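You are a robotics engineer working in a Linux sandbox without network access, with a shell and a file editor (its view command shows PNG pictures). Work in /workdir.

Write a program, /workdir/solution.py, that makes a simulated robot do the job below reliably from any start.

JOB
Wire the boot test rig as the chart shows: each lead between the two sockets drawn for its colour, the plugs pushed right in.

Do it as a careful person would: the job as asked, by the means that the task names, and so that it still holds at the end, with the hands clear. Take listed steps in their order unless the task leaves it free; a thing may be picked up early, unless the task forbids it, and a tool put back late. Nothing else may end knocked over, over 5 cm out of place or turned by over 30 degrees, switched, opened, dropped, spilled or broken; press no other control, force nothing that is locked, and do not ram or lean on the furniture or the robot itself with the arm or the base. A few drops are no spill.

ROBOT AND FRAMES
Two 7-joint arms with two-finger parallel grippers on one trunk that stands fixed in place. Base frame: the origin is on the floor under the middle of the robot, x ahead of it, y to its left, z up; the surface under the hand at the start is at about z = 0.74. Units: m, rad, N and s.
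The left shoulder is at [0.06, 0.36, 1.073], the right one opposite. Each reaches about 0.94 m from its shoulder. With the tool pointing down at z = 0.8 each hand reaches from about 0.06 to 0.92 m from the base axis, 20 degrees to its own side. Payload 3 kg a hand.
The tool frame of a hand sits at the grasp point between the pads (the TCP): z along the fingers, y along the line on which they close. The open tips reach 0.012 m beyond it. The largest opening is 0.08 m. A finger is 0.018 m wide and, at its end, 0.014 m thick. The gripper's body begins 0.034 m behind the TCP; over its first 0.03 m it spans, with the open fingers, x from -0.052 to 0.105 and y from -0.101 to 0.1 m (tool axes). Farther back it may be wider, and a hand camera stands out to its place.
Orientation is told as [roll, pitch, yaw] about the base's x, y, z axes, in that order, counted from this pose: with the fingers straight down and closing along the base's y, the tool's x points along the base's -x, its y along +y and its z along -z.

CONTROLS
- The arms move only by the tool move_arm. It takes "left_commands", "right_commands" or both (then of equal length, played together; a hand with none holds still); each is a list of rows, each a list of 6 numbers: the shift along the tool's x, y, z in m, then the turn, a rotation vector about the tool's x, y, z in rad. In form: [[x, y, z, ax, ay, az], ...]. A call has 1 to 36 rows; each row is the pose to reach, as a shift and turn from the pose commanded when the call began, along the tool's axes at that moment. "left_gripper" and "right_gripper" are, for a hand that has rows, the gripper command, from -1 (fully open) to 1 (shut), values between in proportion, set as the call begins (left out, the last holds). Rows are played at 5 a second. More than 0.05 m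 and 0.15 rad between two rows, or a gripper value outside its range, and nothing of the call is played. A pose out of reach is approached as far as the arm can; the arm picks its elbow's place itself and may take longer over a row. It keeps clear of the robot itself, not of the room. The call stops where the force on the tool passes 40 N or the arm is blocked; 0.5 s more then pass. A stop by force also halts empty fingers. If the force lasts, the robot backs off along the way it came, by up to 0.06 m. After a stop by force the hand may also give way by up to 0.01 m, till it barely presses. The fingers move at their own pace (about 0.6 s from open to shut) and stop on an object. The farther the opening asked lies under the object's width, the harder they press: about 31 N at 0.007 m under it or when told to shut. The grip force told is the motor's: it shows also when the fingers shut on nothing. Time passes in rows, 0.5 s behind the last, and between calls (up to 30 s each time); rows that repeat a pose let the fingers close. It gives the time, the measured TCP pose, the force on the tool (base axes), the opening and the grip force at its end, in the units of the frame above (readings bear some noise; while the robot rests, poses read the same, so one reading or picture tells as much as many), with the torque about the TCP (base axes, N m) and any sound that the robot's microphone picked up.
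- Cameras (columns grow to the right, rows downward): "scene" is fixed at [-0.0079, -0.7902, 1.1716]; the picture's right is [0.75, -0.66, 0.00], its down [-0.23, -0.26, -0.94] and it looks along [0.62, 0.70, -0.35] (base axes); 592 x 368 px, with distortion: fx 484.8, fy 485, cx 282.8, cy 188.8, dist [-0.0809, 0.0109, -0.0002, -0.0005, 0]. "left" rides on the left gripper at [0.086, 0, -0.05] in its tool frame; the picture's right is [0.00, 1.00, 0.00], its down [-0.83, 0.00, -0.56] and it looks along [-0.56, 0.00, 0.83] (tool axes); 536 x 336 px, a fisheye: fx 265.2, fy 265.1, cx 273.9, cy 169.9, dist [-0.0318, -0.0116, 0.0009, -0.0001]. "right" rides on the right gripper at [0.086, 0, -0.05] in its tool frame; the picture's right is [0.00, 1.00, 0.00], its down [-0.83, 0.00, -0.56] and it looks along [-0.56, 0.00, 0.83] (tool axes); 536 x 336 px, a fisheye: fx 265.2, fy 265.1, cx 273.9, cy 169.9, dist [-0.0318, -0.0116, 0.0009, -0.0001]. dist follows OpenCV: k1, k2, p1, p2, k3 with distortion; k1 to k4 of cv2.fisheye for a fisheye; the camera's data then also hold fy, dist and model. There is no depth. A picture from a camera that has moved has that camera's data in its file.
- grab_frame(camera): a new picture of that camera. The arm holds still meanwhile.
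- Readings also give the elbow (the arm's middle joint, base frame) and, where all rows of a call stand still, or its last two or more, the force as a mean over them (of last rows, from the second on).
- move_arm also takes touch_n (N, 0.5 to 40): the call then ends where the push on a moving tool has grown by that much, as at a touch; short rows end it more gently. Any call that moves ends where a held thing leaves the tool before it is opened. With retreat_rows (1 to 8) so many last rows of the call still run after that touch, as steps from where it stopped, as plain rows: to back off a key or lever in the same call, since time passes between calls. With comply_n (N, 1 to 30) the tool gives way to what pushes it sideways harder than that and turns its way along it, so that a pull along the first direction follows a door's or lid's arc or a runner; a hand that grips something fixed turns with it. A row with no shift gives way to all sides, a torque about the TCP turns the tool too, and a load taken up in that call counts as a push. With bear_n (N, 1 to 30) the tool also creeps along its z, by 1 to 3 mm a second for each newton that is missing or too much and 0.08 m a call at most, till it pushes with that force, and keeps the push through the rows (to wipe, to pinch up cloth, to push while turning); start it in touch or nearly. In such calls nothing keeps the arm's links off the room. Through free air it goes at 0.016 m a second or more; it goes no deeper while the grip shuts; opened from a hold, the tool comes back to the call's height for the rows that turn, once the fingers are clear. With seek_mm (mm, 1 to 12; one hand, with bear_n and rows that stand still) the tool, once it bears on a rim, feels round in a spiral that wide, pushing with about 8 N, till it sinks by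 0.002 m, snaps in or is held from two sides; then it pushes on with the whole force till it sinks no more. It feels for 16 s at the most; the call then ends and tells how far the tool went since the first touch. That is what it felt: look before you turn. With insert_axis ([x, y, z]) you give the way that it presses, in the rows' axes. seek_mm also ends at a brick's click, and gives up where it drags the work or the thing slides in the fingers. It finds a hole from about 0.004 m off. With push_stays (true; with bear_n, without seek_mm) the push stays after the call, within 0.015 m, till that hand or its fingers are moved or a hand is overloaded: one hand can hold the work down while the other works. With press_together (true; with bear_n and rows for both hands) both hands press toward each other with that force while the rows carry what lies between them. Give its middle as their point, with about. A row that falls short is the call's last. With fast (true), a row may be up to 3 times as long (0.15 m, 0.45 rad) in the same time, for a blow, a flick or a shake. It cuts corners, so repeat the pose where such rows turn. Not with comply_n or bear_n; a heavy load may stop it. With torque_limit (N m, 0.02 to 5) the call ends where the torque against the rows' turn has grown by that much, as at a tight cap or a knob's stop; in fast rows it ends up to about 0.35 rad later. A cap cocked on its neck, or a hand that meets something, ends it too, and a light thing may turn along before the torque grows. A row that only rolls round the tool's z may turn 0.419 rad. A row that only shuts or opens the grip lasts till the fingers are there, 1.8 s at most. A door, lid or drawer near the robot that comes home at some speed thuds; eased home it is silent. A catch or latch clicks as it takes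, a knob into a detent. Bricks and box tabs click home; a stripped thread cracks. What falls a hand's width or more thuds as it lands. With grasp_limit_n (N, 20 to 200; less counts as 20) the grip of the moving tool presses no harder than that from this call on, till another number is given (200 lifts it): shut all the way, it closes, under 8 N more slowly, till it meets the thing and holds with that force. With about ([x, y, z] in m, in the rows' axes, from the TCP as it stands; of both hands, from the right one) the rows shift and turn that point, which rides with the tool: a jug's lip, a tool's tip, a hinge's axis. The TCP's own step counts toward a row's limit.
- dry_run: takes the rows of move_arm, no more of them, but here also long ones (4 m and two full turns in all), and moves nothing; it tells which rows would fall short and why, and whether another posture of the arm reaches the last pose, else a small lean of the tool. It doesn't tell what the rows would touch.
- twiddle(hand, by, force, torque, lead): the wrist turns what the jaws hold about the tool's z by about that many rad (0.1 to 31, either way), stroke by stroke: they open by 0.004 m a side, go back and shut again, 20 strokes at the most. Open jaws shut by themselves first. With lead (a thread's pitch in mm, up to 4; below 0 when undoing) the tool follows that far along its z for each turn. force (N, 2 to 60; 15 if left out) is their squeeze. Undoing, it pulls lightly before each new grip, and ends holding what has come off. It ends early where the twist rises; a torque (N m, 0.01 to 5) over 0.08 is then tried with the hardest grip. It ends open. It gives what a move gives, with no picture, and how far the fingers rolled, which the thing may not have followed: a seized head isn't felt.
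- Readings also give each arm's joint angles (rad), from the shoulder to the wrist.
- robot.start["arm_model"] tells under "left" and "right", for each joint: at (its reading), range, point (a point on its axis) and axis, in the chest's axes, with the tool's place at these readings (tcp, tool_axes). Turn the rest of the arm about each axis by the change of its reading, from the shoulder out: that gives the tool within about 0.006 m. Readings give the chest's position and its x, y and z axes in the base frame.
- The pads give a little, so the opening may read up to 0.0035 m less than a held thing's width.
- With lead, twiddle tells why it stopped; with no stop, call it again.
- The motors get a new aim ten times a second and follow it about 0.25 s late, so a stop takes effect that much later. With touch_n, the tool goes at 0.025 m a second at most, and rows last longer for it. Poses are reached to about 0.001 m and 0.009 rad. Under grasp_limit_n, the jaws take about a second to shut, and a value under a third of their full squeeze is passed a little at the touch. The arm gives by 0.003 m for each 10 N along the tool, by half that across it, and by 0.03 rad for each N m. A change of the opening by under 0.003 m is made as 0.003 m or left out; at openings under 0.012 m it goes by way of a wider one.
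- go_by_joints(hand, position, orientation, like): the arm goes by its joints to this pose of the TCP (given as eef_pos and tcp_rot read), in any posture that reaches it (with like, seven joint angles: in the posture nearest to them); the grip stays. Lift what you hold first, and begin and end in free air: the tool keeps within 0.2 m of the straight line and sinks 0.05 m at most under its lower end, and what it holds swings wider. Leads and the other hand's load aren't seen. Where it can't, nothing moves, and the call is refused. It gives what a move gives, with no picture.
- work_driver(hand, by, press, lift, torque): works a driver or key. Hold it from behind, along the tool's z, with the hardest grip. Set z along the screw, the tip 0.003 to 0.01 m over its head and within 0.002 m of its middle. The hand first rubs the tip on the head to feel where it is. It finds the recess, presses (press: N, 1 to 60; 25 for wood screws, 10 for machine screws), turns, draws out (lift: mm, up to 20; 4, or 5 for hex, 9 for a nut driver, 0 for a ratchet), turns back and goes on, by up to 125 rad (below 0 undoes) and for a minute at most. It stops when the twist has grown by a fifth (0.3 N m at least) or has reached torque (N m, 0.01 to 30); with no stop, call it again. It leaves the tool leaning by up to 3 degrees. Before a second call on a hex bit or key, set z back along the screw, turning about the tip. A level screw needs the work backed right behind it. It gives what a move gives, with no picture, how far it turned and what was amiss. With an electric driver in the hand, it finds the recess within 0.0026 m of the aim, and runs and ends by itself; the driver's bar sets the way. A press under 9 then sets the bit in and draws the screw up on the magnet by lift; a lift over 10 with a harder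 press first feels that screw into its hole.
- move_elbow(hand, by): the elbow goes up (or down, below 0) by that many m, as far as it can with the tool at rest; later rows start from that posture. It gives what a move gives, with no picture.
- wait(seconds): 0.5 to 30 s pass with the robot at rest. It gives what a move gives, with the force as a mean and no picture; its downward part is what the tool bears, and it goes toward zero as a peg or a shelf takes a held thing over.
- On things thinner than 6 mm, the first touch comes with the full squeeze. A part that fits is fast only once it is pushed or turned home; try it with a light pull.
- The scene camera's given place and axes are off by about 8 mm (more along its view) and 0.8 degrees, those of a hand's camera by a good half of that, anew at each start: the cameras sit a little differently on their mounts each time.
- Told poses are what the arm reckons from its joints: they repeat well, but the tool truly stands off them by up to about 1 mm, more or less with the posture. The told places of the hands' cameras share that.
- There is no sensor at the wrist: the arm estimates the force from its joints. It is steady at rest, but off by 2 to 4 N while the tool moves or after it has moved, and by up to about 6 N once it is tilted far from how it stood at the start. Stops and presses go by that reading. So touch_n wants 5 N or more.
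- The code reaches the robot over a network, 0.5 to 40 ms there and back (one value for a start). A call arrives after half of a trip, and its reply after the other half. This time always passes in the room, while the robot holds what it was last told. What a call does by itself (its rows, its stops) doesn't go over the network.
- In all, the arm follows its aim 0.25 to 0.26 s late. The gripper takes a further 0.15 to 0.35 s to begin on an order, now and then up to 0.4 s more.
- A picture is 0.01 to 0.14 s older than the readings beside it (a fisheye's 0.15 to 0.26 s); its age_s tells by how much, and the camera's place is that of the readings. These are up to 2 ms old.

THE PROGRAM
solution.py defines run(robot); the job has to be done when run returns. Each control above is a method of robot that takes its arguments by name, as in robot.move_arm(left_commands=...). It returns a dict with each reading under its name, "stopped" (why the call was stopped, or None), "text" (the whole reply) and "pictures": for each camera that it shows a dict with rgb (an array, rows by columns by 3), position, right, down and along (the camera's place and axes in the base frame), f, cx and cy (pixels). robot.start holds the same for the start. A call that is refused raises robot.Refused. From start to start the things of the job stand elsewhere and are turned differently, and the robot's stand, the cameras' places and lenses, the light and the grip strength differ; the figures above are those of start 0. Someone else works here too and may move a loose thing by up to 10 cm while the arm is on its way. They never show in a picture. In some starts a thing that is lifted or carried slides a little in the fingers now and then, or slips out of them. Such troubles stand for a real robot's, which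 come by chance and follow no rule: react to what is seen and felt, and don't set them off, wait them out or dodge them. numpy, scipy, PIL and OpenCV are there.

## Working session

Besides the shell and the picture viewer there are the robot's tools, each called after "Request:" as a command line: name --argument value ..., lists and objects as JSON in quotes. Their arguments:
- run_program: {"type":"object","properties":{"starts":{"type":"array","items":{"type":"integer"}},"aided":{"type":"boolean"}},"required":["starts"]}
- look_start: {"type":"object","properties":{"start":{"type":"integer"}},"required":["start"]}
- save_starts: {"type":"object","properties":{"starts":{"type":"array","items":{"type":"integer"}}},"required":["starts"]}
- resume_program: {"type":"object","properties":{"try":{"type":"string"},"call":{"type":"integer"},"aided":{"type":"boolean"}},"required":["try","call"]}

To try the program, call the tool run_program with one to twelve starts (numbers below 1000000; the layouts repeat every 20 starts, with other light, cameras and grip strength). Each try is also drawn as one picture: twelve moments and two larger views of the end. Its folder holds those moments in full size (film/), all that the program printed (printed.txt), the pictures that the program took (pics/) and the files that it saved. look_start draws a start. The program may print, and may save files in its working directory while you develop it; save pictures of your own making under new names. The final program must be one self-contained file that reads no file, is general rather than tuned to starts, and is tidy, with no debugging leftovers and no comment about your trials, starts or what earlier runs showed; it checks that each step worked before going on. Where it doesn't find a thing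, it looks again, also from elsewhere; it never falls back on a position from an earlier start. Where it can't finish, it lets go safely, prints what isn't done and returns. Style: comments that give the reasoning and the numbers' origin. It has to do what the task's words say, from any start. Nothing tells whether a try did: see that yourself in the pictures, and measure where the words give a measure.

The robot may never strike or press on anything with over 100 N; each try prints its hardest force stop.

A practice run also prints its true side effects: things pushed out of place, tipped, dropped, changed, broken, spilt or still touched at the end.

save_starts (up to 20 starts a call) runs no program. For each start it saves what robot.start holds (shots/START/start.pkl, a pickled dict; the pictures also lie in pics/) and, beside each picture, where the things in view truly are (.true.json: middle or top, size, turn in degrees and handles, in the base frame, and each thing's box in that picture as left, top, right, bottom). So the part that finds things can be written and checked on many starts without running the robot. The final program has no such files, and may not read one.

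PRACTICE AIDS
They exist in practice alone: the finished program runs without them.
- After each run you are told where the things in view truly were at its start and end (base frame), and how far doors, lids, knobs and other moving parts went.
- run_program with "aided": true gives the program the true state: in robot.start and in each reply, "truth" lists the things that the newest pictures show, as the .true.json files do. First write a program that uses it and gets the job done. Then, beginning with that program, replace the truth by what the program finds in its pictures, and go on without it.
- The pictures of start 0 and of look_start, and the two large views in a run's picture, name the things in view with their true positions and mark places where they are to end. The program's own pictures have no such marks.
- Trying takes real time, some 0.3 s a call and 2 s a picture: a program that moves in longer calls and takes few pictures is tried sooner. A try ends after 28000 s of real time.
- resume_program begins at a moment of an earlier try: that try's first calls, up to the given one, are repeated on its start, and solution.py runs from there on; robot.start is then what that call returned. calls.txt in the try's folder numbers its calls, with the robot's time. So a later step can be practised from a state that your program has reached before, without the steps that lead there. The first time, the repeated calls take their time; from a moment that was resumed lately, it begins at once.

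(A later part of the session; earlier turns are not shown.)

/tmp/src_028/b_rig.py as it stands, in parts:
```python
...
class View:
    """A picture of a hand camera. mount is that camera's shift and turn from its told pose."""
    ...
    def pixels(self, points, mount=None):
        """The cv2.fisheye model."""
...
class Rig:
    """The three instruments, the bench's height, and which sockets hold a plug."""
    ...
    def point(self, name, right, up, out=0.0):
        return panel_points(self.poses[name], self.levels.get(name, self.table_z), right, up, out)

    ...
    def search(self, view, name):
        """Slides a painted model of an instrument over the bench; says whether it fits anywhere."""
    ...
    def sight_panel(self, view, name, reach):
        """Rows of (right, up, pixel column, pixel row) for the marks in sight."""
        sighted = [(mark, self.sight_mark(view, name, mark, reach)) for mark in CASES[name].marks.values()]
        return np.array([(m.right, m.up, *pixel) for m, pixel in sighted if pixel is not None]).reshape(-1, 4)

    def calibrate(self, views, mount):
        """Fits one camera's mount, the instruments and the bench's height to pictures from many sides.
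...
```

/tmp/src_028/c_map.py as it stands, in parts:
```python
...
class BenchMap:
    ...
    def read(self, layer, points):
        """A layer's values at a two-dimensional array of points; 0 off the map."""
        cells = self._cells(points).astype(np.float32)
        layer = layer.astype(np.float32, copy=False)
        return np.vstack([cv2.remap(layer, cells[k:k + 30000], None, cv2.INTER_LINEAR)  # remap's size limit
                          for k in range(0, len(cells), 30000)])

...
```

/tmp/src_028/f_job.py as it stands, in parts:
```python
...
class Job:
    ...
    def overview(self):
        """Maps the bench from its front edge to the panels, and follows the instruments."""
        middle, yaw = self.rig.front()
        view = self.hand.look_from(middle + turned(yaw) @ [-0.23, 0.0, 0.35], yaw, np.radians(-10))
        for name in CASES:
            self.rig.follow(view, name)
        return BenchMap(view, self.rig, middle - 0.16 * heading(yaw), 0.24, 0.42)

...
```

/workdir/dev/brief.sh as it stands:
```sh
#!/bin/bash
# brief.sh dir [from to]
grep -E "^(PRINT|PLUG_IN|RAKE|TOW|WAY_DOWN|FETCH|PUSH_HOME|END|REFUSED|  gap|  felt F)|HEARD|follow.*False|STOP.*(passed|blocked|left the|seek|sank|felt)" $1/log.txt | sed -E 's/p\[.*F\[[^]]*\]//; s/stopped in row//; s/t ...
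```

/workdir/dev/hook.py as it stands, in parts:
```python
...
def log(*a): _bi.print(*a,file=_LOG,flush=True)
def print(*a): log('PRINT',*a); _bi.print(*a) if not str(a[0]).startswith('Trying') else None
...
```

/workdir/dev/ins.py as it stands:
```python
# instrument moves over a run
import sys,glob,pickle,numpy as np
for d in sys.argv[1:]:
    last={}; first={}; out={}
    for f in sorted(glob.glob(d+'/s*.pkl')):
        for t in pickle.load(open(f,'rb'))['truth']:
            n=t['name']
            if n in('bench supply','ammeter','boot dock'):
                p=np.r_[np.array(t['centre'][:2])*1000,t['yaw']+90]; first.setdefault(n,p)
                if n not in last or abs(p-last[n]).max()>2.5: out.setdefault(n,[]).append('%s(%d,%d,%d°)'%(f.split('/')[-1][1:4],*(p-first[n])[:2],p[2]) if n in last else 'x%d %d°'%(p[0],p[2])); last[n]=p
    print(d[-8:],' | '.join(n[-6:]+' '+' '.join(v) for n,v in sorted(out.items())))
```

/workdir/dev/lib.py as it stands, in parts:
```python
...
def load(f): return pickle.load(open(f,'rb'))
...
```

```bash
cd /workdir; for s in 4; do echo == $s; dev/brief.sh runs/028_start$s 1 80; done; python dev/ins.py runs/028_start*
```

```text
== 4

PRINT order black red white yellow
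RAKE <black [0.462, 0.156] -103 s1.15 n45>  left 
TOW <black [0.446, 0.155] -105 s1.11 n46> body left 
! the fingers missed the lead, or caught another one too
TOW <black [0.447, 0.155] -105 s1.12 n46> neck} left 
PLUG_IN <black [0.449, -0.091] -9 s0.95 n26>  left (dock -)
  #107 232.9 l n8   T[0.28, -0.11, 0.23] w0.0107  STOP 5 (left): LIMIT 40 N 
  gap (dock -) black -> 0.0030 true [3.7, 0.3, -1.0]
PUSH_HOME (dock -) black 0.0035 +snap@279.9
PLUG_IN <black [0.533, 0.12] 7 s0.93 n29>  left (supply -) +snap@348.6
RAKE <red [0.486, -0.048] 124 s1.13 n49>  right 
RAKE <red [0.467, -0.047] 123 s1.14 n49>  right 
RAKE <red [0.465, -0.047] 124 s1.14 n49>  right 
RAKE <red [0.464, -0.047] 124 s1.12 n49>  right 
TOW <red [0.417, -0.048] 132 s1.14 n47> underpass right 
RAKE <red [0.469, -0.197] 113 s1.05 n50>  right 
TOW <red [0.427, -0.181] 108 s0.86 n46> body right 
! the fingers missed the lead, or caught another one too
TOW <red [0.426, -0.217] 102 s0.76 n50> body right 
  #279 608.3 r n4 {'right_gripper': 1.0}  T[0.23, -0.16, -0.09] w0.0  STOP 1 (right): LIMIT 44 N 
! the fingers missed the lead, or caught another one too
TOW <red [0.431, -0.181] 110 s0.87 n47> cable right 
  #294 647.2 r n36 {'touch_n': 8.0}  T[0.25, -0.05, -0.13] w0.0  STOP 7 (right): the held thing left
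WAY_DOWN 0.7562
TOW <red [0.431, -0.183] 116 s1.06 n50> {'room': 0.0} right 
! a finger came down on something thicker than a cable
PLUG_IN <white [0.361, -0.081] 107 s1.14 n46>  right (supply USB) back +snap@791.4
PLUG_IN <white [0.432, -0.071] 27 s1.07 n28>  right (dock USB) +snap@890.0
PLUG_IN <yellow [0.438, 0.042] -87 s1.17 n50>  left (ammeter COM) +snap@965.7
TOW <yellow [0.399, 0.021] -80 s1.04 n38> cable left 
PLUG_IN <yellow [0.401, 0.164] -146 s1.14 n50>  left (dock +)
  follow  dock -> False 0.25 dz -0.7 err 0.4 -0.7 1.1d
  gap (dock +) yellow -> 0.0025 true [3.0, -0.9, 0.0]
PUSH_HOME (dock +) yellow 0.0035 +snap@1188.3
TOW <red [0.434, -0.182] 117 s1.06 n50> body right 
  #564 1258.2 r n4 {'right_gripper': 1.0}  T[0.27, 0.05, -0.03] w0.0  STOP 1 (right): LIMIT 40 N 
! the fingers missed the lead, or caught another one too
TOW <red [0.433, -0.215] 102 s1.06 n50> body right 
  #578 1294.1 r n4 {'right_gripper': 1.0}  T[0.08, -0.17, 0.06] w0.0099  STOP 1 (right): LIMIT 44 N 
TOW <red [0.439, -0.214] 101 s0.98 n50> cable right 
PLUG_IN <red [0.405, -0.384] 84 s1.12 n50>  right (supply +) back +snap@1491.1
TOW <red [0.452, -0.211] -59 s1.15 n47> body right 
! the fingers missed the lead, or caught another one too
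TOW <red [0.455, -0.209] -56 s1.16 n47> cable right 
WAY_DOWN 0.7562
FETCH [0.429, -0.118] right 
WAY_DOWN 0.7562
PLUG_IN <red [0.433, -0.242] -64 s1.14 n46>  right (ammeter A) +snap@1763.1
END sim 1800.6 calls 795 cpu 79
8_start0 mmeter x685 -6° | supply x696 -1° | t dock x662 -12° 050(4,-2,-9°)
8_start1 mmeter x776 1° | supply x754 -1° 062(4,0,-2°) | t dock x754 -8°
_start10 mmeter x679 -4° | supply x648 9° 026(11,1,11°) 044(14,2,11°) 168(14,-1,12°) | t dock x661 -9° 119(3,0,-8°)
_start13 mmeter x740 -6° 044(6,1,-8°) 045(11,1,-9°) 046(14,0,-10°) 095(19,-1,-9°) | supply x778 -5° | t dock x679 -10° 027(4,0,-10°) 059(10,0,-9°) 060(15,0,-8°) 061(20,0,-7°) 062(26,1,-6°) 063(31,2,-5°) 064(36,3,-4°) 065(40,3,-3°) 066(43,4,-2°) 067(46,4,-2°) 069(50,6,-1°) 071(54,6,-1°) 074(50,6,-2°) 076(46,5,-4°) 077(43,5,-5°) 079(39,4,-6°) 081(35,3,-7°) 082(32,3,-8°) 083(29,3,-8°) 085(24,3,-9°) 086(21,3,-10°) 106(32,0,-13°) 107(37,-1,-14°) 108(41,-2,-15°) 109(45,-4,-15°) 111(51,-6,-17°) 116(48,-3,-16°) 118(44,0,-14°) 120(40,2,-14°) 121(37,3,-13°) 123(32,6,-13°) 125(27,8,-12°) 126(24,9,-12°) 127(21,10,-12°)
_start17 mmeter x676 1° | supply x654 3° 066(3,0,2°) | t dock x642 -4° 038(3,0,-6°) 073(11,1,-4°) 074(21,2,-2°) 075(28,3,0°) 076(36,5,1°) 077(43,6,3°) 080(43,9,1°) 083(39,9,-1°) 084(36,8,-1°) 086(31,8,-2°) 088(25,8,-3°)
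_start19 mmeter x811 -2° | supply x803 5° | t dock x801 -4°
8_start2 mmeter x720 -7° | supply x709 5° 036(3,1,5°) | t dock x693 -6°
8_start3 mmeter x813 3° | supply x808 2° | t dock x803 -5° 039(7,-1,-3°) 040(12,-1,-1°) 041(17,0,0°) 042(21,0,1°)
8_start4 mmeter x650 -6° 025(3,0,-5°) 028(6,0,-4°) 088(15,-1,-1°) 130(19,-1,-3°) 131(23,-2,-4°) 132(29,-3,-4°) 133(35,-3,-5°) 134(39,-3,-5°) | supply x666 2° 133(4,1,3°) 134(9,1,5°) 135(13,2,6°) | t dock x632 -18° 025(7,-2,-18°) 026(15,-6,-18°) 027(24,-9,-17°) 073(30,-11,-13°) 126(24,-4,-19°)
8_start6 mmeter x704 3° | supply x694 3° | t dock x661 -8° 046(5,-2,-8°) 047(9,-3,-8°) 049(16,-3,-8°) 064(23,-4,-5°) 065(30,-3,-4°) 066(35,-2,-2°) 067(39,-2,-1°) 068(43,-1,0°)
8_start7 mmeter x796 -3° | supply x783 -5° | t dock x741 -9° 037(8,-2,-11°) 038(15,-4,-13°) 039(19,-5,-14°) 040(23,-6,-15°) 041(28,-8,-16°) 076(33,-9,-16°) 087(36,-10,-13°)
8_start9 mmeter x762 -1° 037(8,0,-2°) | supply x750 6° 053(-4,-12,16°) 069(-7,-13,17°) | t dock x771 0° 069(-10,12,-9°)
```

```bash
cd /workdir && cat dev/seq.py | head -30; python dev/seq.py v/a.png '^(RAKE|TOW|PLUG_IN) <red' 20 runs/028_start4
```

```text
# seq.py out dir pattern [max] : the last close view before each log line that matches
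exec(open('/workdir/dev/lib.py').read()); import re
out,pat=sys.argv[1],sys.argv[2]; ims=[]
for dr in sys.argv[4:]:
    L=open(dr+'/log.txt').read().split('\n')
    for i,l in enumerate(L):
        if re.search(pat,l):
            xy=np.array(eval(re.search(r'(\[[^]]*\])',l).group(1)))[:2]
            c=[(np.linalg.norm(np.array(eval(m[11:]))[:2]-xy),k) for k,m in enumerate(L[:i]) if m.startswith('CLOSE_VIEW')][-3:]; k=min(c[::-1],key=lambda c:round(c[0],2))[1]
            f=next(m.split()[-1] for m in L[k:] if 'PIC' in m); d,rig,b=bmap(f'{dr}/{f}.pkl')
            td=next((m for m in L[i:i+3] if m.startswith('TOUCH_DOWN')),None)
            im=cv2.resize(b.im,None,fx=2,fy=2,interpolation=cv2.INTER_CUBIC)
            if td:
                p=np.array(eval(td[11:td.index(']')+1])); o=float(td.split()[-1]); p=advanced(p,FINGER_TIP*np.sin(p[4]))
                for s in (1,-1): cv2.polylines(im,[np.rint(2*b._cells(placed(np.array([(-.009,s*o/2),(.009,s*o/2),(.009,s*(o/2+.014)),(-.009,s*(o/2+.014))]),(*p[:2],p[3]))[0])+.5).astype(np.int32)],True,(0,255,0),1)
            c=2*b._cells(np.r_[xy,0]); t=cv2.getRectSubPix(im,(300,300),(float(c[0]),float(c[1])))[::-1,::-1].copy(); cv2.putText(t,dr.split('t')[-1]+' '+f[:4]+' '+l[:4],(4,16),0,0.5,(0,255,0),1); ims.append(t)
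ims=ims[:int(sys.argv[3])]; n=min(5,len(ims)); ims+=[ims[0]*0]*(-len(ims)%n)
cv2.imwrite(out,np.vstack([np.hstack(ims[k:k+n]) for k in range(0,len(ims),n)]))
```

View /workdir/v/a.png

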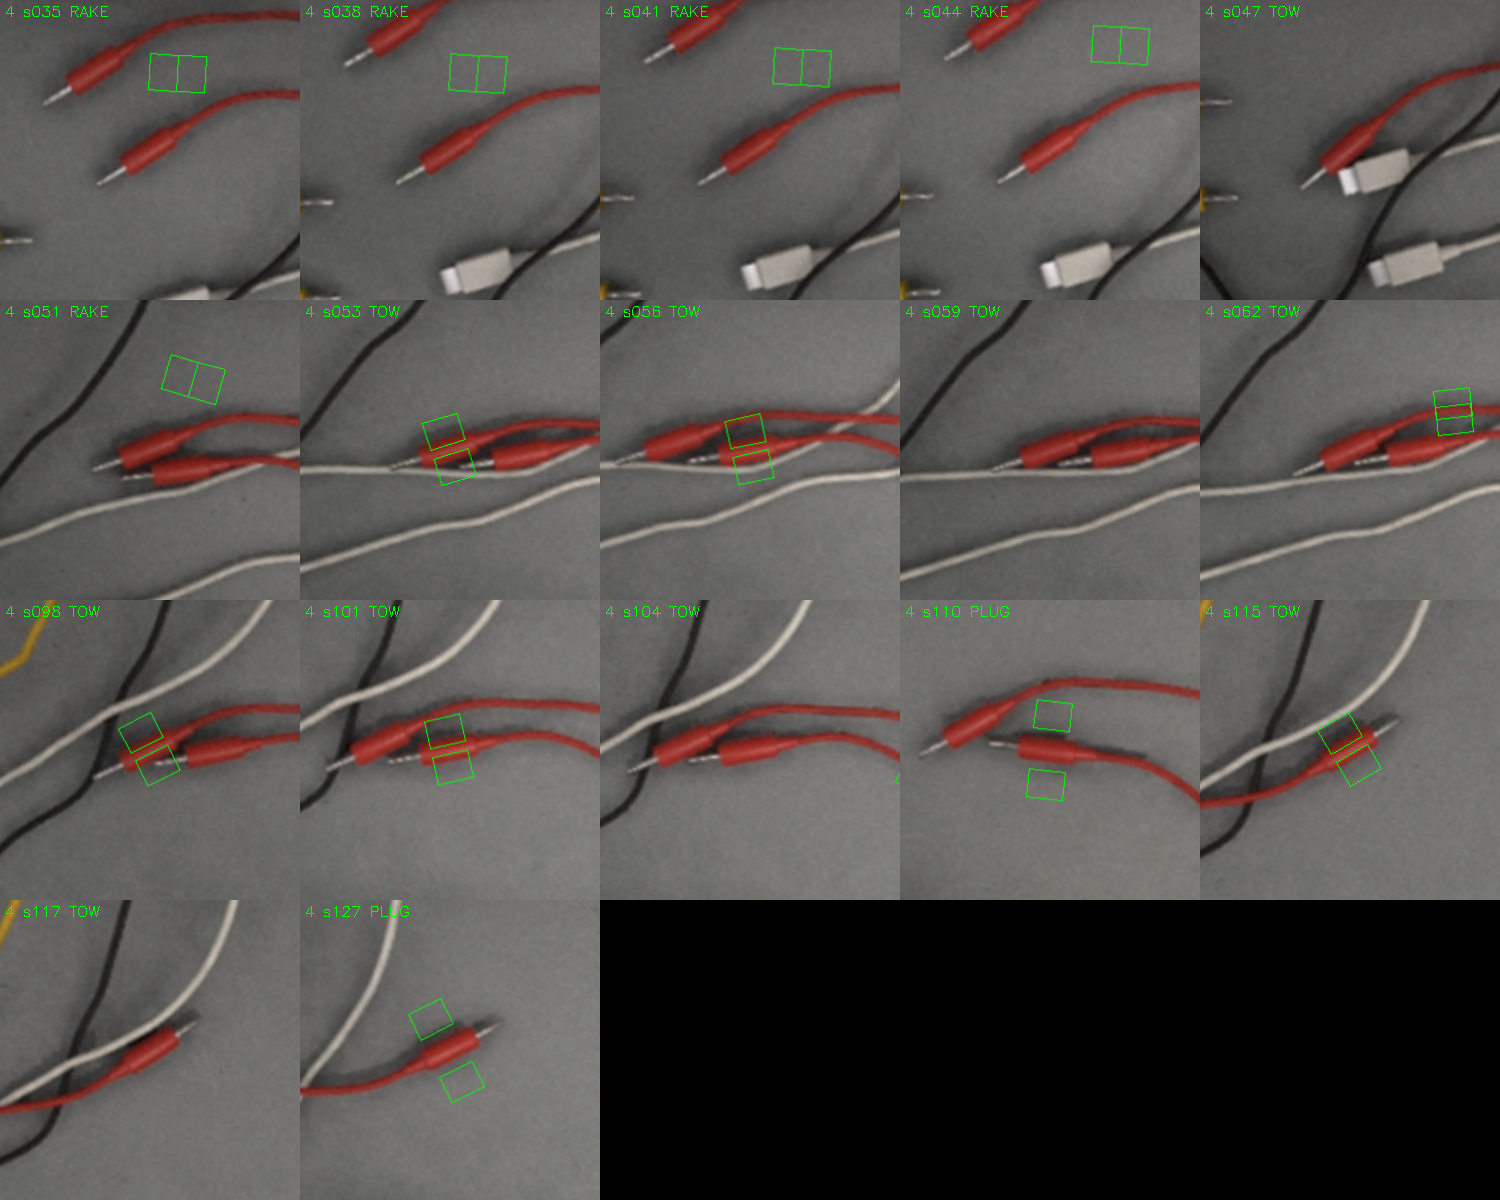

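```bash
cd /workdir && sed -i 's/o=float(td.split()\[-1\])/o=float(td[td.index("]")+1:].split()[0])/' dev/seq.py; L=runs/028_start4/log.txt; grep -n -E "^(RAKE|TOW) <red" $L | cut -c1-60 | head -9; awk '/^RAKE <red \[0.467/{f=1} f{print; if(++n>9)exit}' $L | cut -c1-200; awk '/^TOW <red \[0.426/{f=1} f{print; if(++n>9)exit}' $L | cut -c1-200; grep -E "no plug_in <red" $L | head -8 | cut -c1-170
```

```text
292:RAKE <red [0.486, -0.048] 124 s1.13 n49 err 2.5 1.5 z1.8
315:RAKE <red [0.467, -0.047] 123 s1.14 n49 err 2.4 2.1 z1.8
338:RAKE <red [0.465, -0.047] 124 s1.14 n49 err 2.7 1.4 z1.8
361:RAKE <red [0.464, -0.047] 124 s1.12 n49 err 2.3 1.5 z1.8
385:TOW <red [0.417, -0.048] 132 s1.14 n47 err 2.7 0.2 z1.8 
415:RAKE <red [0.469, -0.197] 113 s1.05 n50 err 1.9 0.9 z1.8
440:TOW <red [0.427, -0.181] 108 s0.86 n46 err 2.1 1.1 z1.8 
468:TOW <red [0.426, -0.217] 102 s0.76 n50 err 1.6 1.5 z1.8 
502:TOW <red [0.431, -0.181] 110 s0.87 n47 err 1.6 1.2 z1.8 
RAKE <red [0.467, -0.047] 123 s1.14 n49 err 2.4 2.1 z1.8 0d t90> ((supply +) (ammeter A))  right 
TOUCH_DOWN [0.505, -0.061, 0.756, -0.062, 0.0] 0.0000
  #192 408.0 r n6 {'right_gripper': 1.0} p[0.5058, -0.0614, 0.8794] r[0.0, -0.0, -0.06] F[1.6, 0.3, -0.5] T[0.09, 0.0, -0.06] w0.0  
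  #193 412.9 r n22 {'touch_n': 10.0} p[0.5041, -0.0609, 0.7702] r[0.0, 0.01, -0.06] F[1.3, -1.1, 0.1] T[0.23, -0.06, -0.06] w0.0  
  #194 416.9 r n17 {'touch_n': 6.0} p[0.5055, -0.0614, 0.7523] r[0.0, -0.0, -0.06] F[-1.5, -0.9, 4.4] T[0.12, -0.13, -0.03] w0.0  
  #195 418.5 r n11 {'touch_n': 10.0} p[0.4948, -0.0607, 0.7521] r[-0.0, -0.0, -0.06] F[1.8, -1.9, 1.7] T[0.17, 0.08, 0.05] w0.0  STOP 5 (right): touch
  #196 419.2 r n1  p[0.4989, -0.0609, 0.755] r[-0.0, -0.0, -0.06] F[1.8, -0.6, -0.1] T[0.22, 0.09, -0.03] w0.0  
  #197 421.1 r n7  p[0.4988, -0.061, 0.8797] r[-0.0, -0.0, -0.06] F[2.2, 0.4, -1.8] T[0.1, 0.0, -0.03] w0.0  
ADVANCE red
OVERVIEW
TOW <red [0.426, -0.217] 102 s0.76 n50 err 1.6 1.5 z1.8 2d t90> ((supply +) (ammeter A)) body_pinches right 
TOUCH_DOWN [0.426, -0.217, 0.756, 1.777, 0.0] 0.0210 0.0045
  #276 600.1 r n18 {'right_gripper': 0.48} p[0.4255, -0.2165, 0.8794] r[-0.0, 0.0, 1.77] F[1.0, -0.2, -0.9] T[0.27, -0.1, 0.02] w0.0206  
  #277 605.0 r n22 {'touch_n': 10.0} p[0.4252, -0.216, 0.7704] r[-0.0, 0.0, 1.77] F[1.9, -0.5, -0.7] T[0.25, 0.03, -0.01] w0.0206  
  #278 607.3 r n9 {'touch_n': 6.0} p[0.4263, -0.2167, 0.7607] r[0.01, -0.0, 1.78] F[1.3, -0.9, -0.3] T[0.39, -0.1, -0.01] w0.0206  
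  #279 608.3 r n4 {'right_gripper': 1.0} p[0.4281, -0.2159, 0.7639] r[0.01, -0.0, 1.78] F[0.3, 0.6, 3.4] T[0.23, -0.16, -0.09] w0.0  STOP 1 (right): the force on the tool passed its limit at 44 N (the
PRINT Trying again: the fingers missed the lead, or caught another one too
  #280 610.1 r n4 {'right_gripper': 0.38} p[0.4277, -0.2159, 0.763] r[0.01, -0.0, 1.78] F[2.2, -0.5, -0.2] T[0.31, 0.09, -0.04] w0.0249  
  #281 615.4 r n24 {'touch_n': 8.0} p[0.427, -0.2168, 0.8789] r[-0.0, -0.01, 1.78] F[0.9, -0.5, -1.1] T[0.24, -0.18, -0.13] w0.0249  
WITHDRAW
  no plug_in <red [0.486, -0.048] 124 s1.13 n49 err 2.5 1.5 z1.8 1d t90>  clear 0.000 room 0.019
  no plug_in <red [0.525, -0.022] 124 s1.14 n50 err 2.9 1.0 z1.8 1d t90>  clear 0.000 room 0.018
  no plug_in <red [0.467, -0.047] 123 s1.14 n49 err 2.4 2.1 z1.8 0d t90>  clear 0.000 room 0.032
  no plug_in <red [0.526, -0.021] 124 s1.16 n50 err 3.0 1.8 z1.8 1d t90>  clear 0.000 room 0.034
  no plug_in <red [0.465, -0.047] 124 s1.14 n49 err 2.7 1.4 z1.8 1d t90>  clear 0.000 room 0.029
  no plug_in <red [0.526, -0.021] 124 s1.15 n50 err 2.8 1.3 z1.8 1d t90>  clear 0.000 room 0.036
  no plug_in <red [0.464, -0.047] 124 s1.12 n49 err 2.3 1.5 z1.8 0d t90>  clear 0.000 room 0.029
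  no plug_in <red [0.526, -0.021] 124 s1.13 n50 err 2.8 1.5 z1.8 1d t90>  clear 0.000 room 0.034
```

```bash
cd /workdir && cat > dev/td.py <<'P'
# touch-down heights
import sys,re,numpy as np
for d in sys.argv[1:]:
    L=open(d+'/log.txt').read().split('\n'); out=[]
    for i,l in enumerate(L):
        if l.startswith('TOUCH_DOWN'):
            p=eval(l[11:l.index(']')+1]); rest=l[l.index(']')+1:].split()
            kind=next((m[0] for m in L[i-1:i-4:-1] if m[:3] in('RAK','TOW','PLU','FET')),'?')
            if len(rest)>1 and float(rest[1])>0: kind='B'
            k=next((j for j in range(i,i+8) if "'touch_n': 6.0" in L[j]),None)
            if k is None: continue
            if ' n2  p' in L[k+1]: k+=1
            z=eval(re.search(r' p(\[[^]]*\])',L[k]).group(1))[2]; h=L[k].split()[2]
            w=re.search(r' w([0-9.]+)',L[k+1]).group(1) if kind=='B' else ''
            out.append(f"{h}{kind}{(z-p[2])*1000:.1f}"+(f"(w{float(w)*1000:.0f})" if w else ''))
    print(d[-7:],' '.join(out))
P
python dev/td.py runs/028_start* runs/019_start*
```

```text
Traceback (most recent call last):
  File "/workdir/dev/td.py", line 14, in <module>
    w=re.search(r' w([0-9.]+)',L[k+1]).group(1) if kind=='B' else ''
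      ^^^^^^^^^^^^^^^^^^^^^^^^^^^^^^^^^^^^^^
AttributeError: 'NoneType' object has no attribute 'group'
```

```bash
cd /workdir && cat > dev/td.py <<'P'
# touch-down heights
import sys,re,glob,pickle,numpy as np
for d in sys.argv[1:]:
    L=open(d+'/log.txt').read().split('\n'); out=[]
    tz=pickle.load(open(sorted(glob.glob(d+'/s*overview.pkl'))[0],'rb'))['rig']['table_z']
    for i,l in enumerate(L):
        if l.startswith('TOUCH_DOWN'):
            p=eval(l[11:l.index(']')+1]); rest=l[l.index(']')+1:].split()
            kind=next((m[0] for m in L[i-1:i-4:-1] if m[:3] in('RAK','TOW','PLU','FET')),'?')
            if len(rest)>1 and float(rest[1])>0: kind='B'
            k=next((j for j in range(i,min(i+8,len(L)-2)) if "'touch_n': 6.0" in L[j]),None)
            if k is None: continue
            if ' n2  p' in L[k+1]: k+=1
            z=eval(re.search(r' p(\[[^]]*\])',L[k]).group(1))[2]; h=L[k].split()[2]
            w=re.search(r' w([0-9.]+)',L[k+1]) if kind=='B' else ''
            out.append(f"{h}{kind}{(z-p[2])*1000:.1f}"+(f"(w{float(w.group(1))*1000:.0f})" if w else ''))
    print(d[-7:],'%.1f'%((tz-.74)*1000),' '.join(out[:22]))
P
python dev/td.py runs/028_start* runs/019_start*
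```

```text
_start0 -0.0 lP-0.1 lT0.1 lP-0.2 rR0.4 rT0.3 rP-0.2 rP-0.3 rP0.0 rP-0.1 lP0.1 lB7.5 lT0.5 lP4.9
_start1 -0.3 lR0.6 lR0.7 lP7.5 lB6.7 lT1.2 lT0.3 lP0.8 lT3.8 lP1.0 lP0.8 rR0.6 rP0.9 rP0.9 rP0.8 rP1.3 lP0.9 lB7.5 lP4.7
start10 0.1 rR0.0 rP-0.1 rP0.0 lP0.1 lP0.0 lT3.9 lP0.1 lT0.4 lT0.4 lF4.0 lF0.2 lF0.4 lF0.3 lF0.5 lF3.0 rP0.0 rB5.3(w15) rT0.2 rP-0.1 lF4.0 lB4.6(w4) lT4.7
start13 0.3 lB4.9(w10) lP-0.3 lT0.0 rP0.3 rB5.2(w10) rT1.1 rP0.5 rP0.4 rT0.4 rP-0.4 rP-0.1 lT0.0 lP0.2 lT0.5 lT0.6 lP-0.2
start17 0.6 rR-0.1 rR-0.1 rR-0.8 rP0.0 rP-0.1 lT-1.1 lP-0.8 lT-1.1 lP3.2 lP-0.2 lT-1.0 lP0.1 rT-0.9 rP-0.2 rT-0.8 lP0.0
start19 -0.5 lP1.1 lR0.4 rP1.0 rB3.8(w11) rP0.8 rT1.1 rP1.1 rP0.8 lP1.2 lB4.5(w11) lP0.8 lT0.2 lB5.9(w11) lP0.6
_start2 0.0 lP0.0 lR0.6 rP-0.1 rR0.3 rP0.0 rP-0.1 rB4.7(w15) rP0.0 rP0.4 rT0.6 lP-0.2 lT0.2 lP-0.2 lB4.9(w10) lP-0.4
_start3 -2.5 lP3.1 lR3.2 rP2.7 rP2.8 rP2.8 rP2.7 lP3.0 lP2.8 lP3.1 rP6.6 rB6.3 rT2.3 rB5.9(w11) rP2.8
_start4 4.2 lR-3.6 lB4.8(w0) lT-3.7 lP-4.1 lP-4.2 rR-4.4 rR-3.7 rR-4.3 rR-4.2 rT-3.7 rR-4.0 rB5.0(w0) rB4.7(w0) rT-0.2 rT8.0 rP-4.2 rP-4.2 lP-4.2 lT-3.9 lP-4.2 rB4.9(w0) rB4.2(w10)
_start6 0.4 rR0.4 rP-0.1 rP-0.1 lP0.0 lT0.4 lP0.3 lB4.9(w11) lP0.0 lP0.1 rP-0.1 rP0.0
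_start7 -0.2 rR0.3 rP0.8 rP1.0 lP1.1 lB5.1(w11) rP1.2 lP1.1 lB4.5(w12) lR0.5 lT0.5 lB7.8 lT0.4 lT0.5 rP0.9 rP0.8 rP1.2
_start9 0.4 lB5.0(w10) lP-1.1 lP-0.7 rP0.0 rT0.1 rP-0.1 rP0.0 rB8.9 rP-0.1 lP-0.7 lB4.9(w10) lT-0.4 lB5.0(w11) lP3.0 lR-0.8 lP-1.0
start10 -1.7 rR2.1 rP2.0 rP2.0 rP2.1 lP2.0 lP5.6 lT2.0 lB6.1(w11) lT12.5 lF2.3 lF2.3 lF2.4 rP2.0 rP2.0 rF5.3 rF2.2 rB6.3(w15) rP2.0 rT2.0 lB4.4(w15) rP1.7 rT2.0
start11 -0.0 lP-0.3 lP-1.1 rP-0.1 rB4.9(w15) lP-0.7 rB11.8 rT0.4 rP-0.3 rP-0.5 lP-0.1 lB4.5(w10) lP-0.9
start13 -0.0 lB4.4(w10) lP-0.3 rP-0.2 rB4.9(w10) rT0.0 rP-0.3 rP-0.3 rP-0.3 rB4.6(w15) rF0.5 rT0.5 rP-0.1 rT0.5 rP0.1 rB4.4(w16) rP0.6 lT8.2 lT-0.5 rP-0.1 rB4.5(w11) rP3.3
start14 -0.2 lP0.9 lR0.4 rP1.0 rP1.0 rB4.7(w11) rP1.1 rP1.1 rP1.1 lP1.2 lP1.2
start15 0.1 lP-0.1 lP-0.4 rP0.2 rT-0.1 rP0.1 rT0.3 rP0.0 rP0.0 lP-0.1 lB4.6(w11) lP-0.3
start16 -0.2 lP1.2 lR1.8 rP1.1 rP1.1 rP0.9 rB4.2(w10) rP0.9 rP0.9 rB5.2(w15) rP0.9 lT0.6 lP1.4 rB5.3(w11) rF0.3 rT4.5 rB13.8 rT4.5 rT4.1 rP3.4
start17 0.1 lP-0.4 lT-0.5 lP-0.3 rR-0.1 rR0.3 rP0.0 rT0.3 rP-0.1 lB4.6(w15) lP-0.3 lT-0.1 lP-0.5 lP-0.6 lB7.3 lT-0.3 lP-0.6
start18 -0.3 lP1.2 lT0.9 lP1.0 rR0.2 rB4.4(w11) rP1.0 rP1.0 rP1.1 rP0.7 lP1.0 lB4.6(w11) lP1.2 lP1.1
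```

```bash
cd /workdir && for d in runs/028_start{4,3,0,1} runs/019_start10 runs/016_start4; do echo $d $(grep -E "^  felt" $d/log.txt | sed -E 's/  felt (True|False)//; s/ +/ /g' | tr '\n' ' '); grep -E "^  calibrate" $d/log.txt | sed -E 's/\( +\)//' | cut -c1-110; done; python - <<'P'
import glob,pickle
for d in sorted(glob.glob('/workdir/runs/0[012][0-9]_start*')):
    f=sorted(glob.glob(d+'/s*.pkl'))
    a=[x for x in f if 'right_calibrate' in x]; b=[x for x in f if 'overview' in x]
    if a and b: print(d[14:],*['%.1f'%((pickle.load(open(x,'rb'))['rig']['table_z']-.74)*1000) for x in (a[0],b[0])],end=' | ')
P
```

```text
runs/028_start4 [ 5.2 -0.2 1.3] [ 4.7 -0.2 0.1] [ 1.9 0.1 -4.8] [ 6.4 0.1 -5. ] [ 9.1 -0.5 -0.5] [-4.6 2.5 3.5] [ 3.3 -0.2 -4.5] [ 8.9 0.7 -4.3]
  calibrate  [-0.003, 0.004, -0.011, -0.004, 0.004, -0.003] -> 0.0893 
  calibrate  [0.001, 0.001, 0.006, 0.011, 0.005, -0.02] -> 0.1624 
runs/028_start3 [ 6.5 -0.2 -0.7] [5.5 0.5 0. ] [4.3 0.7 2.2] [ 4.7 -0.1 1.8] [2.1 0.5 0. ] [ 3.1 -0.2 -0.7] [12.5 -0. -0.2] [4.8 0.3 4.3]
  calibrate  [-0.002, 0.003, 0.005, -0.006, 0.004, -0.006] -> 0.1535 
  calibrate  [-0.001, -0.003, -0.007, -0.012, -0.001, 0.003] -> 0.1107 
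runs/028_start0 [ 5.5 0.1 -0.2] [4.6 0.1 0.1] [ 1.8 -0.3 -0.4] [ 5.1 0.4 -0.2] [ 3.3 -0.5 -1.1] [ 3.5 0.1 -0.4] [ 4.4 -0.4 0.2] [ 6.4 -0.5 -0.1]
  calibrate  [0.0, 0.002, -0.002, -0.008, -0.001, -0.005] -> 0.0989 
  calibrate  [0.001, 0.002, 0.011, -0.002, 0.004, -0.002] -> 0.0756 
runs/028_start1 [7.2 0.3 3.2] [ 6.2 -0.2 -0.1] [-0. -0. -2.8] [ 5.2 -0.1 -0. ] [ 2.5 -0. -0.5] [ 2.8 0.3 -0.2] [ 9.9 0.7 -1. ] [ 4.6 0. -0.5]
  calibrate  [0.002, -0.0, -0.003, -0.003, 0.01, -0.003] -> 0.0904 
  calibrate  [-0.001, 0.002, 0.003, 0.003, 0.008, -0.0] -> 0.1108 
runs/019_start10 [7.9 0.3 1.8] [ 3.3 -0.2 1.7] [4.9 0.1 1.6] [ 2.7 0.2 -0.1] [4.7 0.2 0.1] [-2.1 0.4 6.1] [2.6 0.2 0.8] [ 2.7 0.5 -0. ]
  calibrate  [0.003, 0.0, 0.004, 0.003, -0.0, -0.003] -> 0.0971 
  calibrate  [0.0, -0.001, -0.002, 0.0, -0.011, -0.001] -> 0.1202 
runs/016_start4 [ 5.2 0.1 -0.5] [7. 0. 0.4] [ 9.8 0. -0.7] [ 4.6 0.2 -0.8] [ 1.6 0.1 -0.7] [ 3.6 -1.7 -1. ] [10.2 -0.1 -0.1] [ 5.6 -0.2 3.2] [11.6 -0. -0.4]
  calibrate  [-0.003, 0.004, -0.011, -0.005, 0.004, -0.003] -> 0.1042 
  calibrate  [0.002, -0.002, 0.009, 0.01, -0.002, -0.011] -> 0.1087 
006_start12 -0.4 0.1 | 007_start12 0.0 0.2 | 008_start0 0.1 0.2 | 008_start1 -0.3 -0.5 | 008_start2 -0.5 0.0 | 008_start3 0.3 -0.8 | 009_start0 -0.3 0.2 | 009_start1 -0.6 0.3 | 009_start3 -0.2 -0.3 | 009_start4 -0.3 1.2 | 009_start5 0.7 -0.0 | 009_start6 0.5 0.1 | 009_start7 -0.2 0.1 | 009_start8 0.1 -0.2 | 016_start4 -0.5 0.5 | 016_start6 0.1 0.3 | 016_start7 -1.5 -0.1 | 016_start9 -1.1 -0.3 | 019_start10 -0.6 -1.7 | 019_start11 -1.5 -0.0 | 019_start13 -0.4 -0.0 | 019_start14 -0.4 -0.2 | 019_start15 -0.5 0.1 | 019_start16 -0.9 -0.2 | 019_start17 -0.0 0.1 | 019_start18 -0.1 -0.3 | 028_start0 -0.6 -0.0 | 028_start1 -0.6 -0.3 | 028_start10 0.1 0.1 | 028_start13 -0.3 0.3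 | 028_start17 -1.1 0.6 | 028_start19 -1.4 -0.5 | 028_start2 0.0 0.0 | 028_start3 -0.4 -2.5 | 028_start4 -0.4 4.2 | 028_start6 0.6 0.4 | 028_start7 -0.7 -0.2 | 028_start9 -1.6 0.4 | 
```

```bash
cd /workdir && cat dev/lib.py; cat > dev/cal.py <<'P'
exec(open('/workdir/dev/lib.py').read())
import re
def load(dr,side):
    fs=sorted(glob.glob(f'{dr}/s*_{side}_calibrate.pkl')); ds=[pickle.load(open(f,'rb')) for f in fs]
    rig=Rig(); rig.poses={k:v.copy() for k,v in ds[-1]['rig']['poses'].items()}; rig.table_z=ds[-1]['rig']['table_z']; mount=np.zeros(6)
    return rig,[View(d['pic'],mount,0.08) for d in ds],mount,ds
if __name__=='__main__':
  for dr in sys.argv[1:]:
    for side in('left','right'):
        rig,views,mount,ds=load(dr,side); r=rig.calibrate(views,mount)
        print(dr[5:],side,'%.3f tz %.1f'%(r,(rig.table_z-.74)*1000),np.round(mount*1000,1))
        for v,d in zip(views,ds):
            e=[]
            for n in rig.poses:
                m=rig.sight_panel(v,n,0.006)
                if len(m): e.append(n[:3]+str(len(m))+str(np.round((v.pixels(rig.point(n,m[:,0],m[:,1]))-m[:,2:]).mean(0),1)))
            print('   ',np.round(v.told_place,2),d['pic'].get('age_s'),*e)
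P
python dev/cal.py runs/028_start4 runs/028_start3
```

```text
import sys,glob,time,pickle,os
exec(''.join(open(f).read() for f in sorted(glob.glob('/workdir/src/*.py'))))
def load(f): return pickle.load(open(f,'rb'))
NM={'bench supply':'supply','ammeter':'ammeter','boot dock':'dock'}
def tpose(T): return {NM[t['name']]:np.r_[(np.array(t['centre'])-0.08*heading(np.radians(t['yaw']+90)))[:2],np.radians(t['yaw']+90)] for t in T if t['name'] in NM}
def restore(f):
    d=load(f); rig=Rig(); rig.__dict__.update(d['rig']); rig.faces={n:Face(0,f[0.002],f[0.001]) if isinstance(f,dict) else Face(*f) for n,f in rig.faces.items()}; return d,rig,View(d['pic'],d['mount'],d['last'][d['cam']+'_gripper_width'])
def tool(d):
    h=d['cam']; return np.array(d['last'][h+'_eef_pos']),Rotation.from_euler('xyz',d['last'][h+'_tcp_rot']).as_matrix()@tool_axes(0,0)
def bmap(f):
    d,rig,view=restore(f); mid,yaw=rig.front()
    b=BenchMap(view,rig,mid+turned(yaw)@[-0.16,0,0],0.24,0.42) if 'overview' in f else BenchMap(view,rig,np.r_[view.place()[:2]+0.02*heading(yaw)[:2],0.74],0.18,0.22)
    xs,ys=[np.arange(n)*b.CELL+c for n,c in zip(b.seen.shape,b.corner)]
    b.im=np.clip(view.colours(np.stack(np.meshgrid(xs,ys,[b.level],indexing='ij'),-1)[:,:,0]),0,255).astype(np.uint8)[:,:,::-1].copy()
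    return d,rig,b
028_start4 left 0.089 tz -0.4 [ -2.7   4.  -10.9  -4.    3.8  -3. ]
    [ 0.38 -0.03  1.05] 0.233 sup5[0.1 0.1] amm3[0.2 0. ] doc3[ 0. -0.]
    [0.42 0.06 1.03] 0.236 sup2[-0.1 -0.1] amm2[ 0.1 -0.1] doc2[0.1 0.1]
    [ 0.46 -0.05  0.93] 0.233 sup3[0. 0.] amm3[0.  0.1] doc1[-0.1  0.1]
    [0.42 0.06 0.93] 0.207 sup5[-0.2 -0.1] amm4[-0.2  0. ] doc3[-0.1 -0.1]
    [0.48 0.16 0.93] 0.238 sup5[0.1 0. ] amm3[0.  0.1]
028_start4 right 0.162 tz 4.2 [  0.7   1.    5.8  10.8   5.  -20. ]
    [ 0.38 -0.03  1.05] 0.222 sup5[-0.1 -0.1] amm3[ 0.2 -0.3] doc3[-0.  -0.4]
    [ 0.41 -0.1   1.03] 0.222 sup5[ 0.7 -0. ] amm1[0.5 0.4] doc2[-0.4  0.6]
    [0.47 0.   0.93] 0.229 amm3[-0.   0.1] doc3[0.  0.1]
    [ 0.41 -0.1   0.93] 0.227 sup3[-0.5  0. ] amm4[-0.2 -0.1] doc3[-0.  -0.1]
    [ 0.44 -0.21  0.93] 0.234 amm3[-0.   0.2] doc3[0.1 0.1]
028_start3 left 0.154 tz -0.4 [-2.3  2.7  4.8 -5.8  4.2 -5.7]
    [ 0.38 -0.03  1.05] 0.222 sup4[-0.2  0.3] amm4[-0.1  0.1] doc3[ 0.  -0.1]
    [0.56 0.05 1.03] 0.233 sup2[ 0.2 -0.3] amm3[ 0.6 -0.1] doc2[0.4 0.1]
    [ 0.61 -0.06  0.93] 0.237 sup5[ 0.2 -0.1] amm4[-0. -0.] doc1[-0.3  0. ]
    [0.56 0.05 0.93] 0.218 sup4[-0.1  0.3] amm4[-0.2  0.2] doc3[-0.1 -0.1]
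    [0.6  0.16 0.93] 0.233 sup5[ 0.  -0.1] amm3[ 0.1 -0.3]
028_start3 right 0.111 tz -2.5 [ -1.1  -2.5  -6.7 -11.6  -1.2   2.9]
    [ 0.38 -0.03  1.05] 0.226 sup4[0.1 0.2] amm4[0.  0.2] doc3[-0.   0.1]
    [ 0.58 -0.1   1.03] 0.233 sup5[-0.3 -0.2] amm1[-0.  -0.3] doc3[ 0.6 -0. ]
    [0.62 0.01 0.93] 0.214 sup1[0.2 0.1] amm4[-0.1  0. ] doc3[ 0.  -0.3]
    [ 0.58 -0.1   0.93] 0.229 sup4[0.1 0.1] amm4[0.1 0.1] doc3[-0.1  0.1]
    [ 0.62 -0.21  0.93] 0.21 amm3[-0.  0.] doc3[-0.3 -0.2]
```

```bash
cd /workdir && ls shots | tr '\n' ' '; ls shots/0 shots/0/pics; grep -n "table_z" src/*.py | cut -c1-150
```

```text
0 1 10 11 12 13 14 15 16 17 18 19 2 3 4 5 6 7 8 9 shots/0:
pics
start.pkl

shots/0/pics:
000_left.json
000_left.png
000_left.true.json
000_right.json
000_right.png
000_right.true.json
000_scene.json
000_scene.png
000_scene.true.json
src/b_rig.py:74:def panel_points(pose, table_z, right, up, out=0.0):
src/b_rig.py:77:    return np.stack([-out, -right, up], -1) @ turned(pose[2]).T + [pose[0], pose[1], table_z]
src/b_rig.py:85:def face_grid(name, pose, table_z, cell, spare=0.0):
src/b_rig.py:89:    return panel_points(pose, table_z, *np.meshgrid(np.arange(-half, half + 1) * cell, np.arange(0.004, case.height, cell)))
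src/b_rig.py:96:        self.table_z = TABLE_Z
src/b_rig.py:103:        return panel_points(self.poses[name], self.levels.get(name, self.table_z), right, up, out)
src/b_rig.py:117:        return np.array([x, y, self.table_z]), yaw
src/b_rig.py:141:        plane = np.stack(np.meshgrid(xs, ys, [self.table_z], indexing="ij"), -1)[:, :, 0]
src/b_rig.py:204:            start = np.r_[mount, self.table_z, np.ravel([self.poses[name] for name in names])]
src/b_rig.py:214:            mount[:], self.table_z = fit.x[:6], fit.x[6]
src/b_rig.py:221:            grid = face_grid(name, pose, self.table_z, 0.01)
src/b_rig.py:226:                    self.faces[name] = Face(clearness, *[view.print_at(face_grid(name, pose, self.table_z, cell), cell)
src/b_rig.py:251:                strip = view.print_at(face_grid(name, pose, self.table_z, COARSE, reach), COARSE)
src/b_rig.py:262:        sight = panel_points(pose, self.table_z, 0.0, SOCKET_HEIGHT) - view.place()
src/b_rig.py:265:        start = np.r_[pose, self.table_z]
src/b_rig.py:271:            return 0.003 * ((level - self.table_z) / 0.002) ** 2 - likeness * min(1.0, 3 * (seen != 0).mean())
src/c_map.py:63:        self.level = rig.table_z + 0.005  # the plugs' axes are 4 and 6 mm high
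src/c_map.py:177:        middle = np.array([x, y, self.rig.table_z])
src/c_map.py:212:        return np.c_[cells * self.CELL + self.corner, np.full(len(cells), self.rig.table_z)]
src/d_hand.py:135:        return raised(pose, max(0.0, self.rig.table_z + TRAVEL_HEIGHT - pose[2]))
src/e_plan.py:176:        plug = Plug(colour, np.array([x, y, bench.rig.table_z]), way, 0.0, None)
src/f_job.py:200:            high = np.r_[over[0] - 0.04, over[1], self.rig.table_z + LOOP_HEIGHT, over[3:]]  # a stretched arm can't rise
src/f_job.py:472:        if self.hand.pose()[2] < self.rig.table_z + TRAVEL_HEIGHT - 0.005:
```

Request:
save_starts --starts '[900021,900142,900263,900384,900505,900626]'

```text
shots/900021: start.pkl, pics/000_scene.true.json, pics/000_right.true.json, pics/000_left.true.json
shots/900142: start.pkl, pics/000_scene.true.json, pics/000_right.true.json, pics/000_left.true.json
shots/900263: start.pkl, pics/000_scene.true.json, pics/000_right.true.json, pics/000_left.true.json
shots/900384: start.pkl, pics/000_scene.true.json, pics/000_right.true.json, pics/000_left.true.json
shots/900505: start.pkl, pics/000_scene.true.json, pics/000_right.true.json, pics/000_left.true.json
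shots/900626: start.pkl, pics/000_scene.true.json, pics/000_right.true.json, pics/000_left.true.json
```

```bash
cd /workdir && python - <<'P'
import json,glob
for s in [1,900021,2,900142,3,900263,4,900384,5,900505,6,900626]:
    T=json.load(open(f'shots/{s}/pics/000_scene.true.json'))
    T=T if isinstance(T,list) else T.get('things',T)
    print(s,[(t['name'][:9],[round(x,4) for x in t['centre']],t.get('yaw')) for t in T if t['name'] in('boot dock','red test plug')][-2:])
P
```

```text
1 [('red test ', [0.581, -0.142, 0.746], 4.0), ('boot dock', [0.754, -0.209, 0.774], -98.0)]
900021 [('red test ', [0.581, -0.142, 0.746], 4.0), ('boot dock', [0.754, -0.209, 0.774], -98.0)]
2 [('red test ', [0.565, -0.14, 0.746], 6.0), ('boot dock', [0.693, -0.298, 0.774], -96.0)]
900142 [('red test ', [0.565, -0.14, 0.746], 6.0), ('boot dock', [0.693, -0.298, 0.774], -96.0)]
3 [('red test ', [0.625, -0.075, 0.746], -14.0), ('boot dock', [0.803, -0.182, 0.774], -95.0)]
900263 [('red test ', [0.625, -0.075, 0.746], -14.0), ('boot dock', [0.803, -0.182, 0.774], -95.0)]
4 [('red test ', [0.521, -0.017, 0.746], 33.0), ('boot dock', [0.632, -0.225, 0.774], -108.0)]
900384 [('red test ', [0.521, -0.017, 0.746], 33.0), ('boot dock', [0.632, -0.225, 0.774], -108.0)]
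5 [('red test ', [0.636, -0.108, 0.746], -1.0), ('boot dock', [0.79, -0.152, 0.774], -84.0)]
900505 [('red test ', [0.636, -0.108, 0.746], -1.0), ('boot dock', [0.79, -0.152, 0.774], -84.0)]
6 [('red test ', [0.537, -0.092, 0.746], -6.0), ('boot dock', [0.661, -0.236, 0.774], -98.0)]
900626 [('red test ', [0.537, -0.092, 0.746], -6.0), ('boot dock', [0.661, -0.237, 0.774], -98.0)]
```

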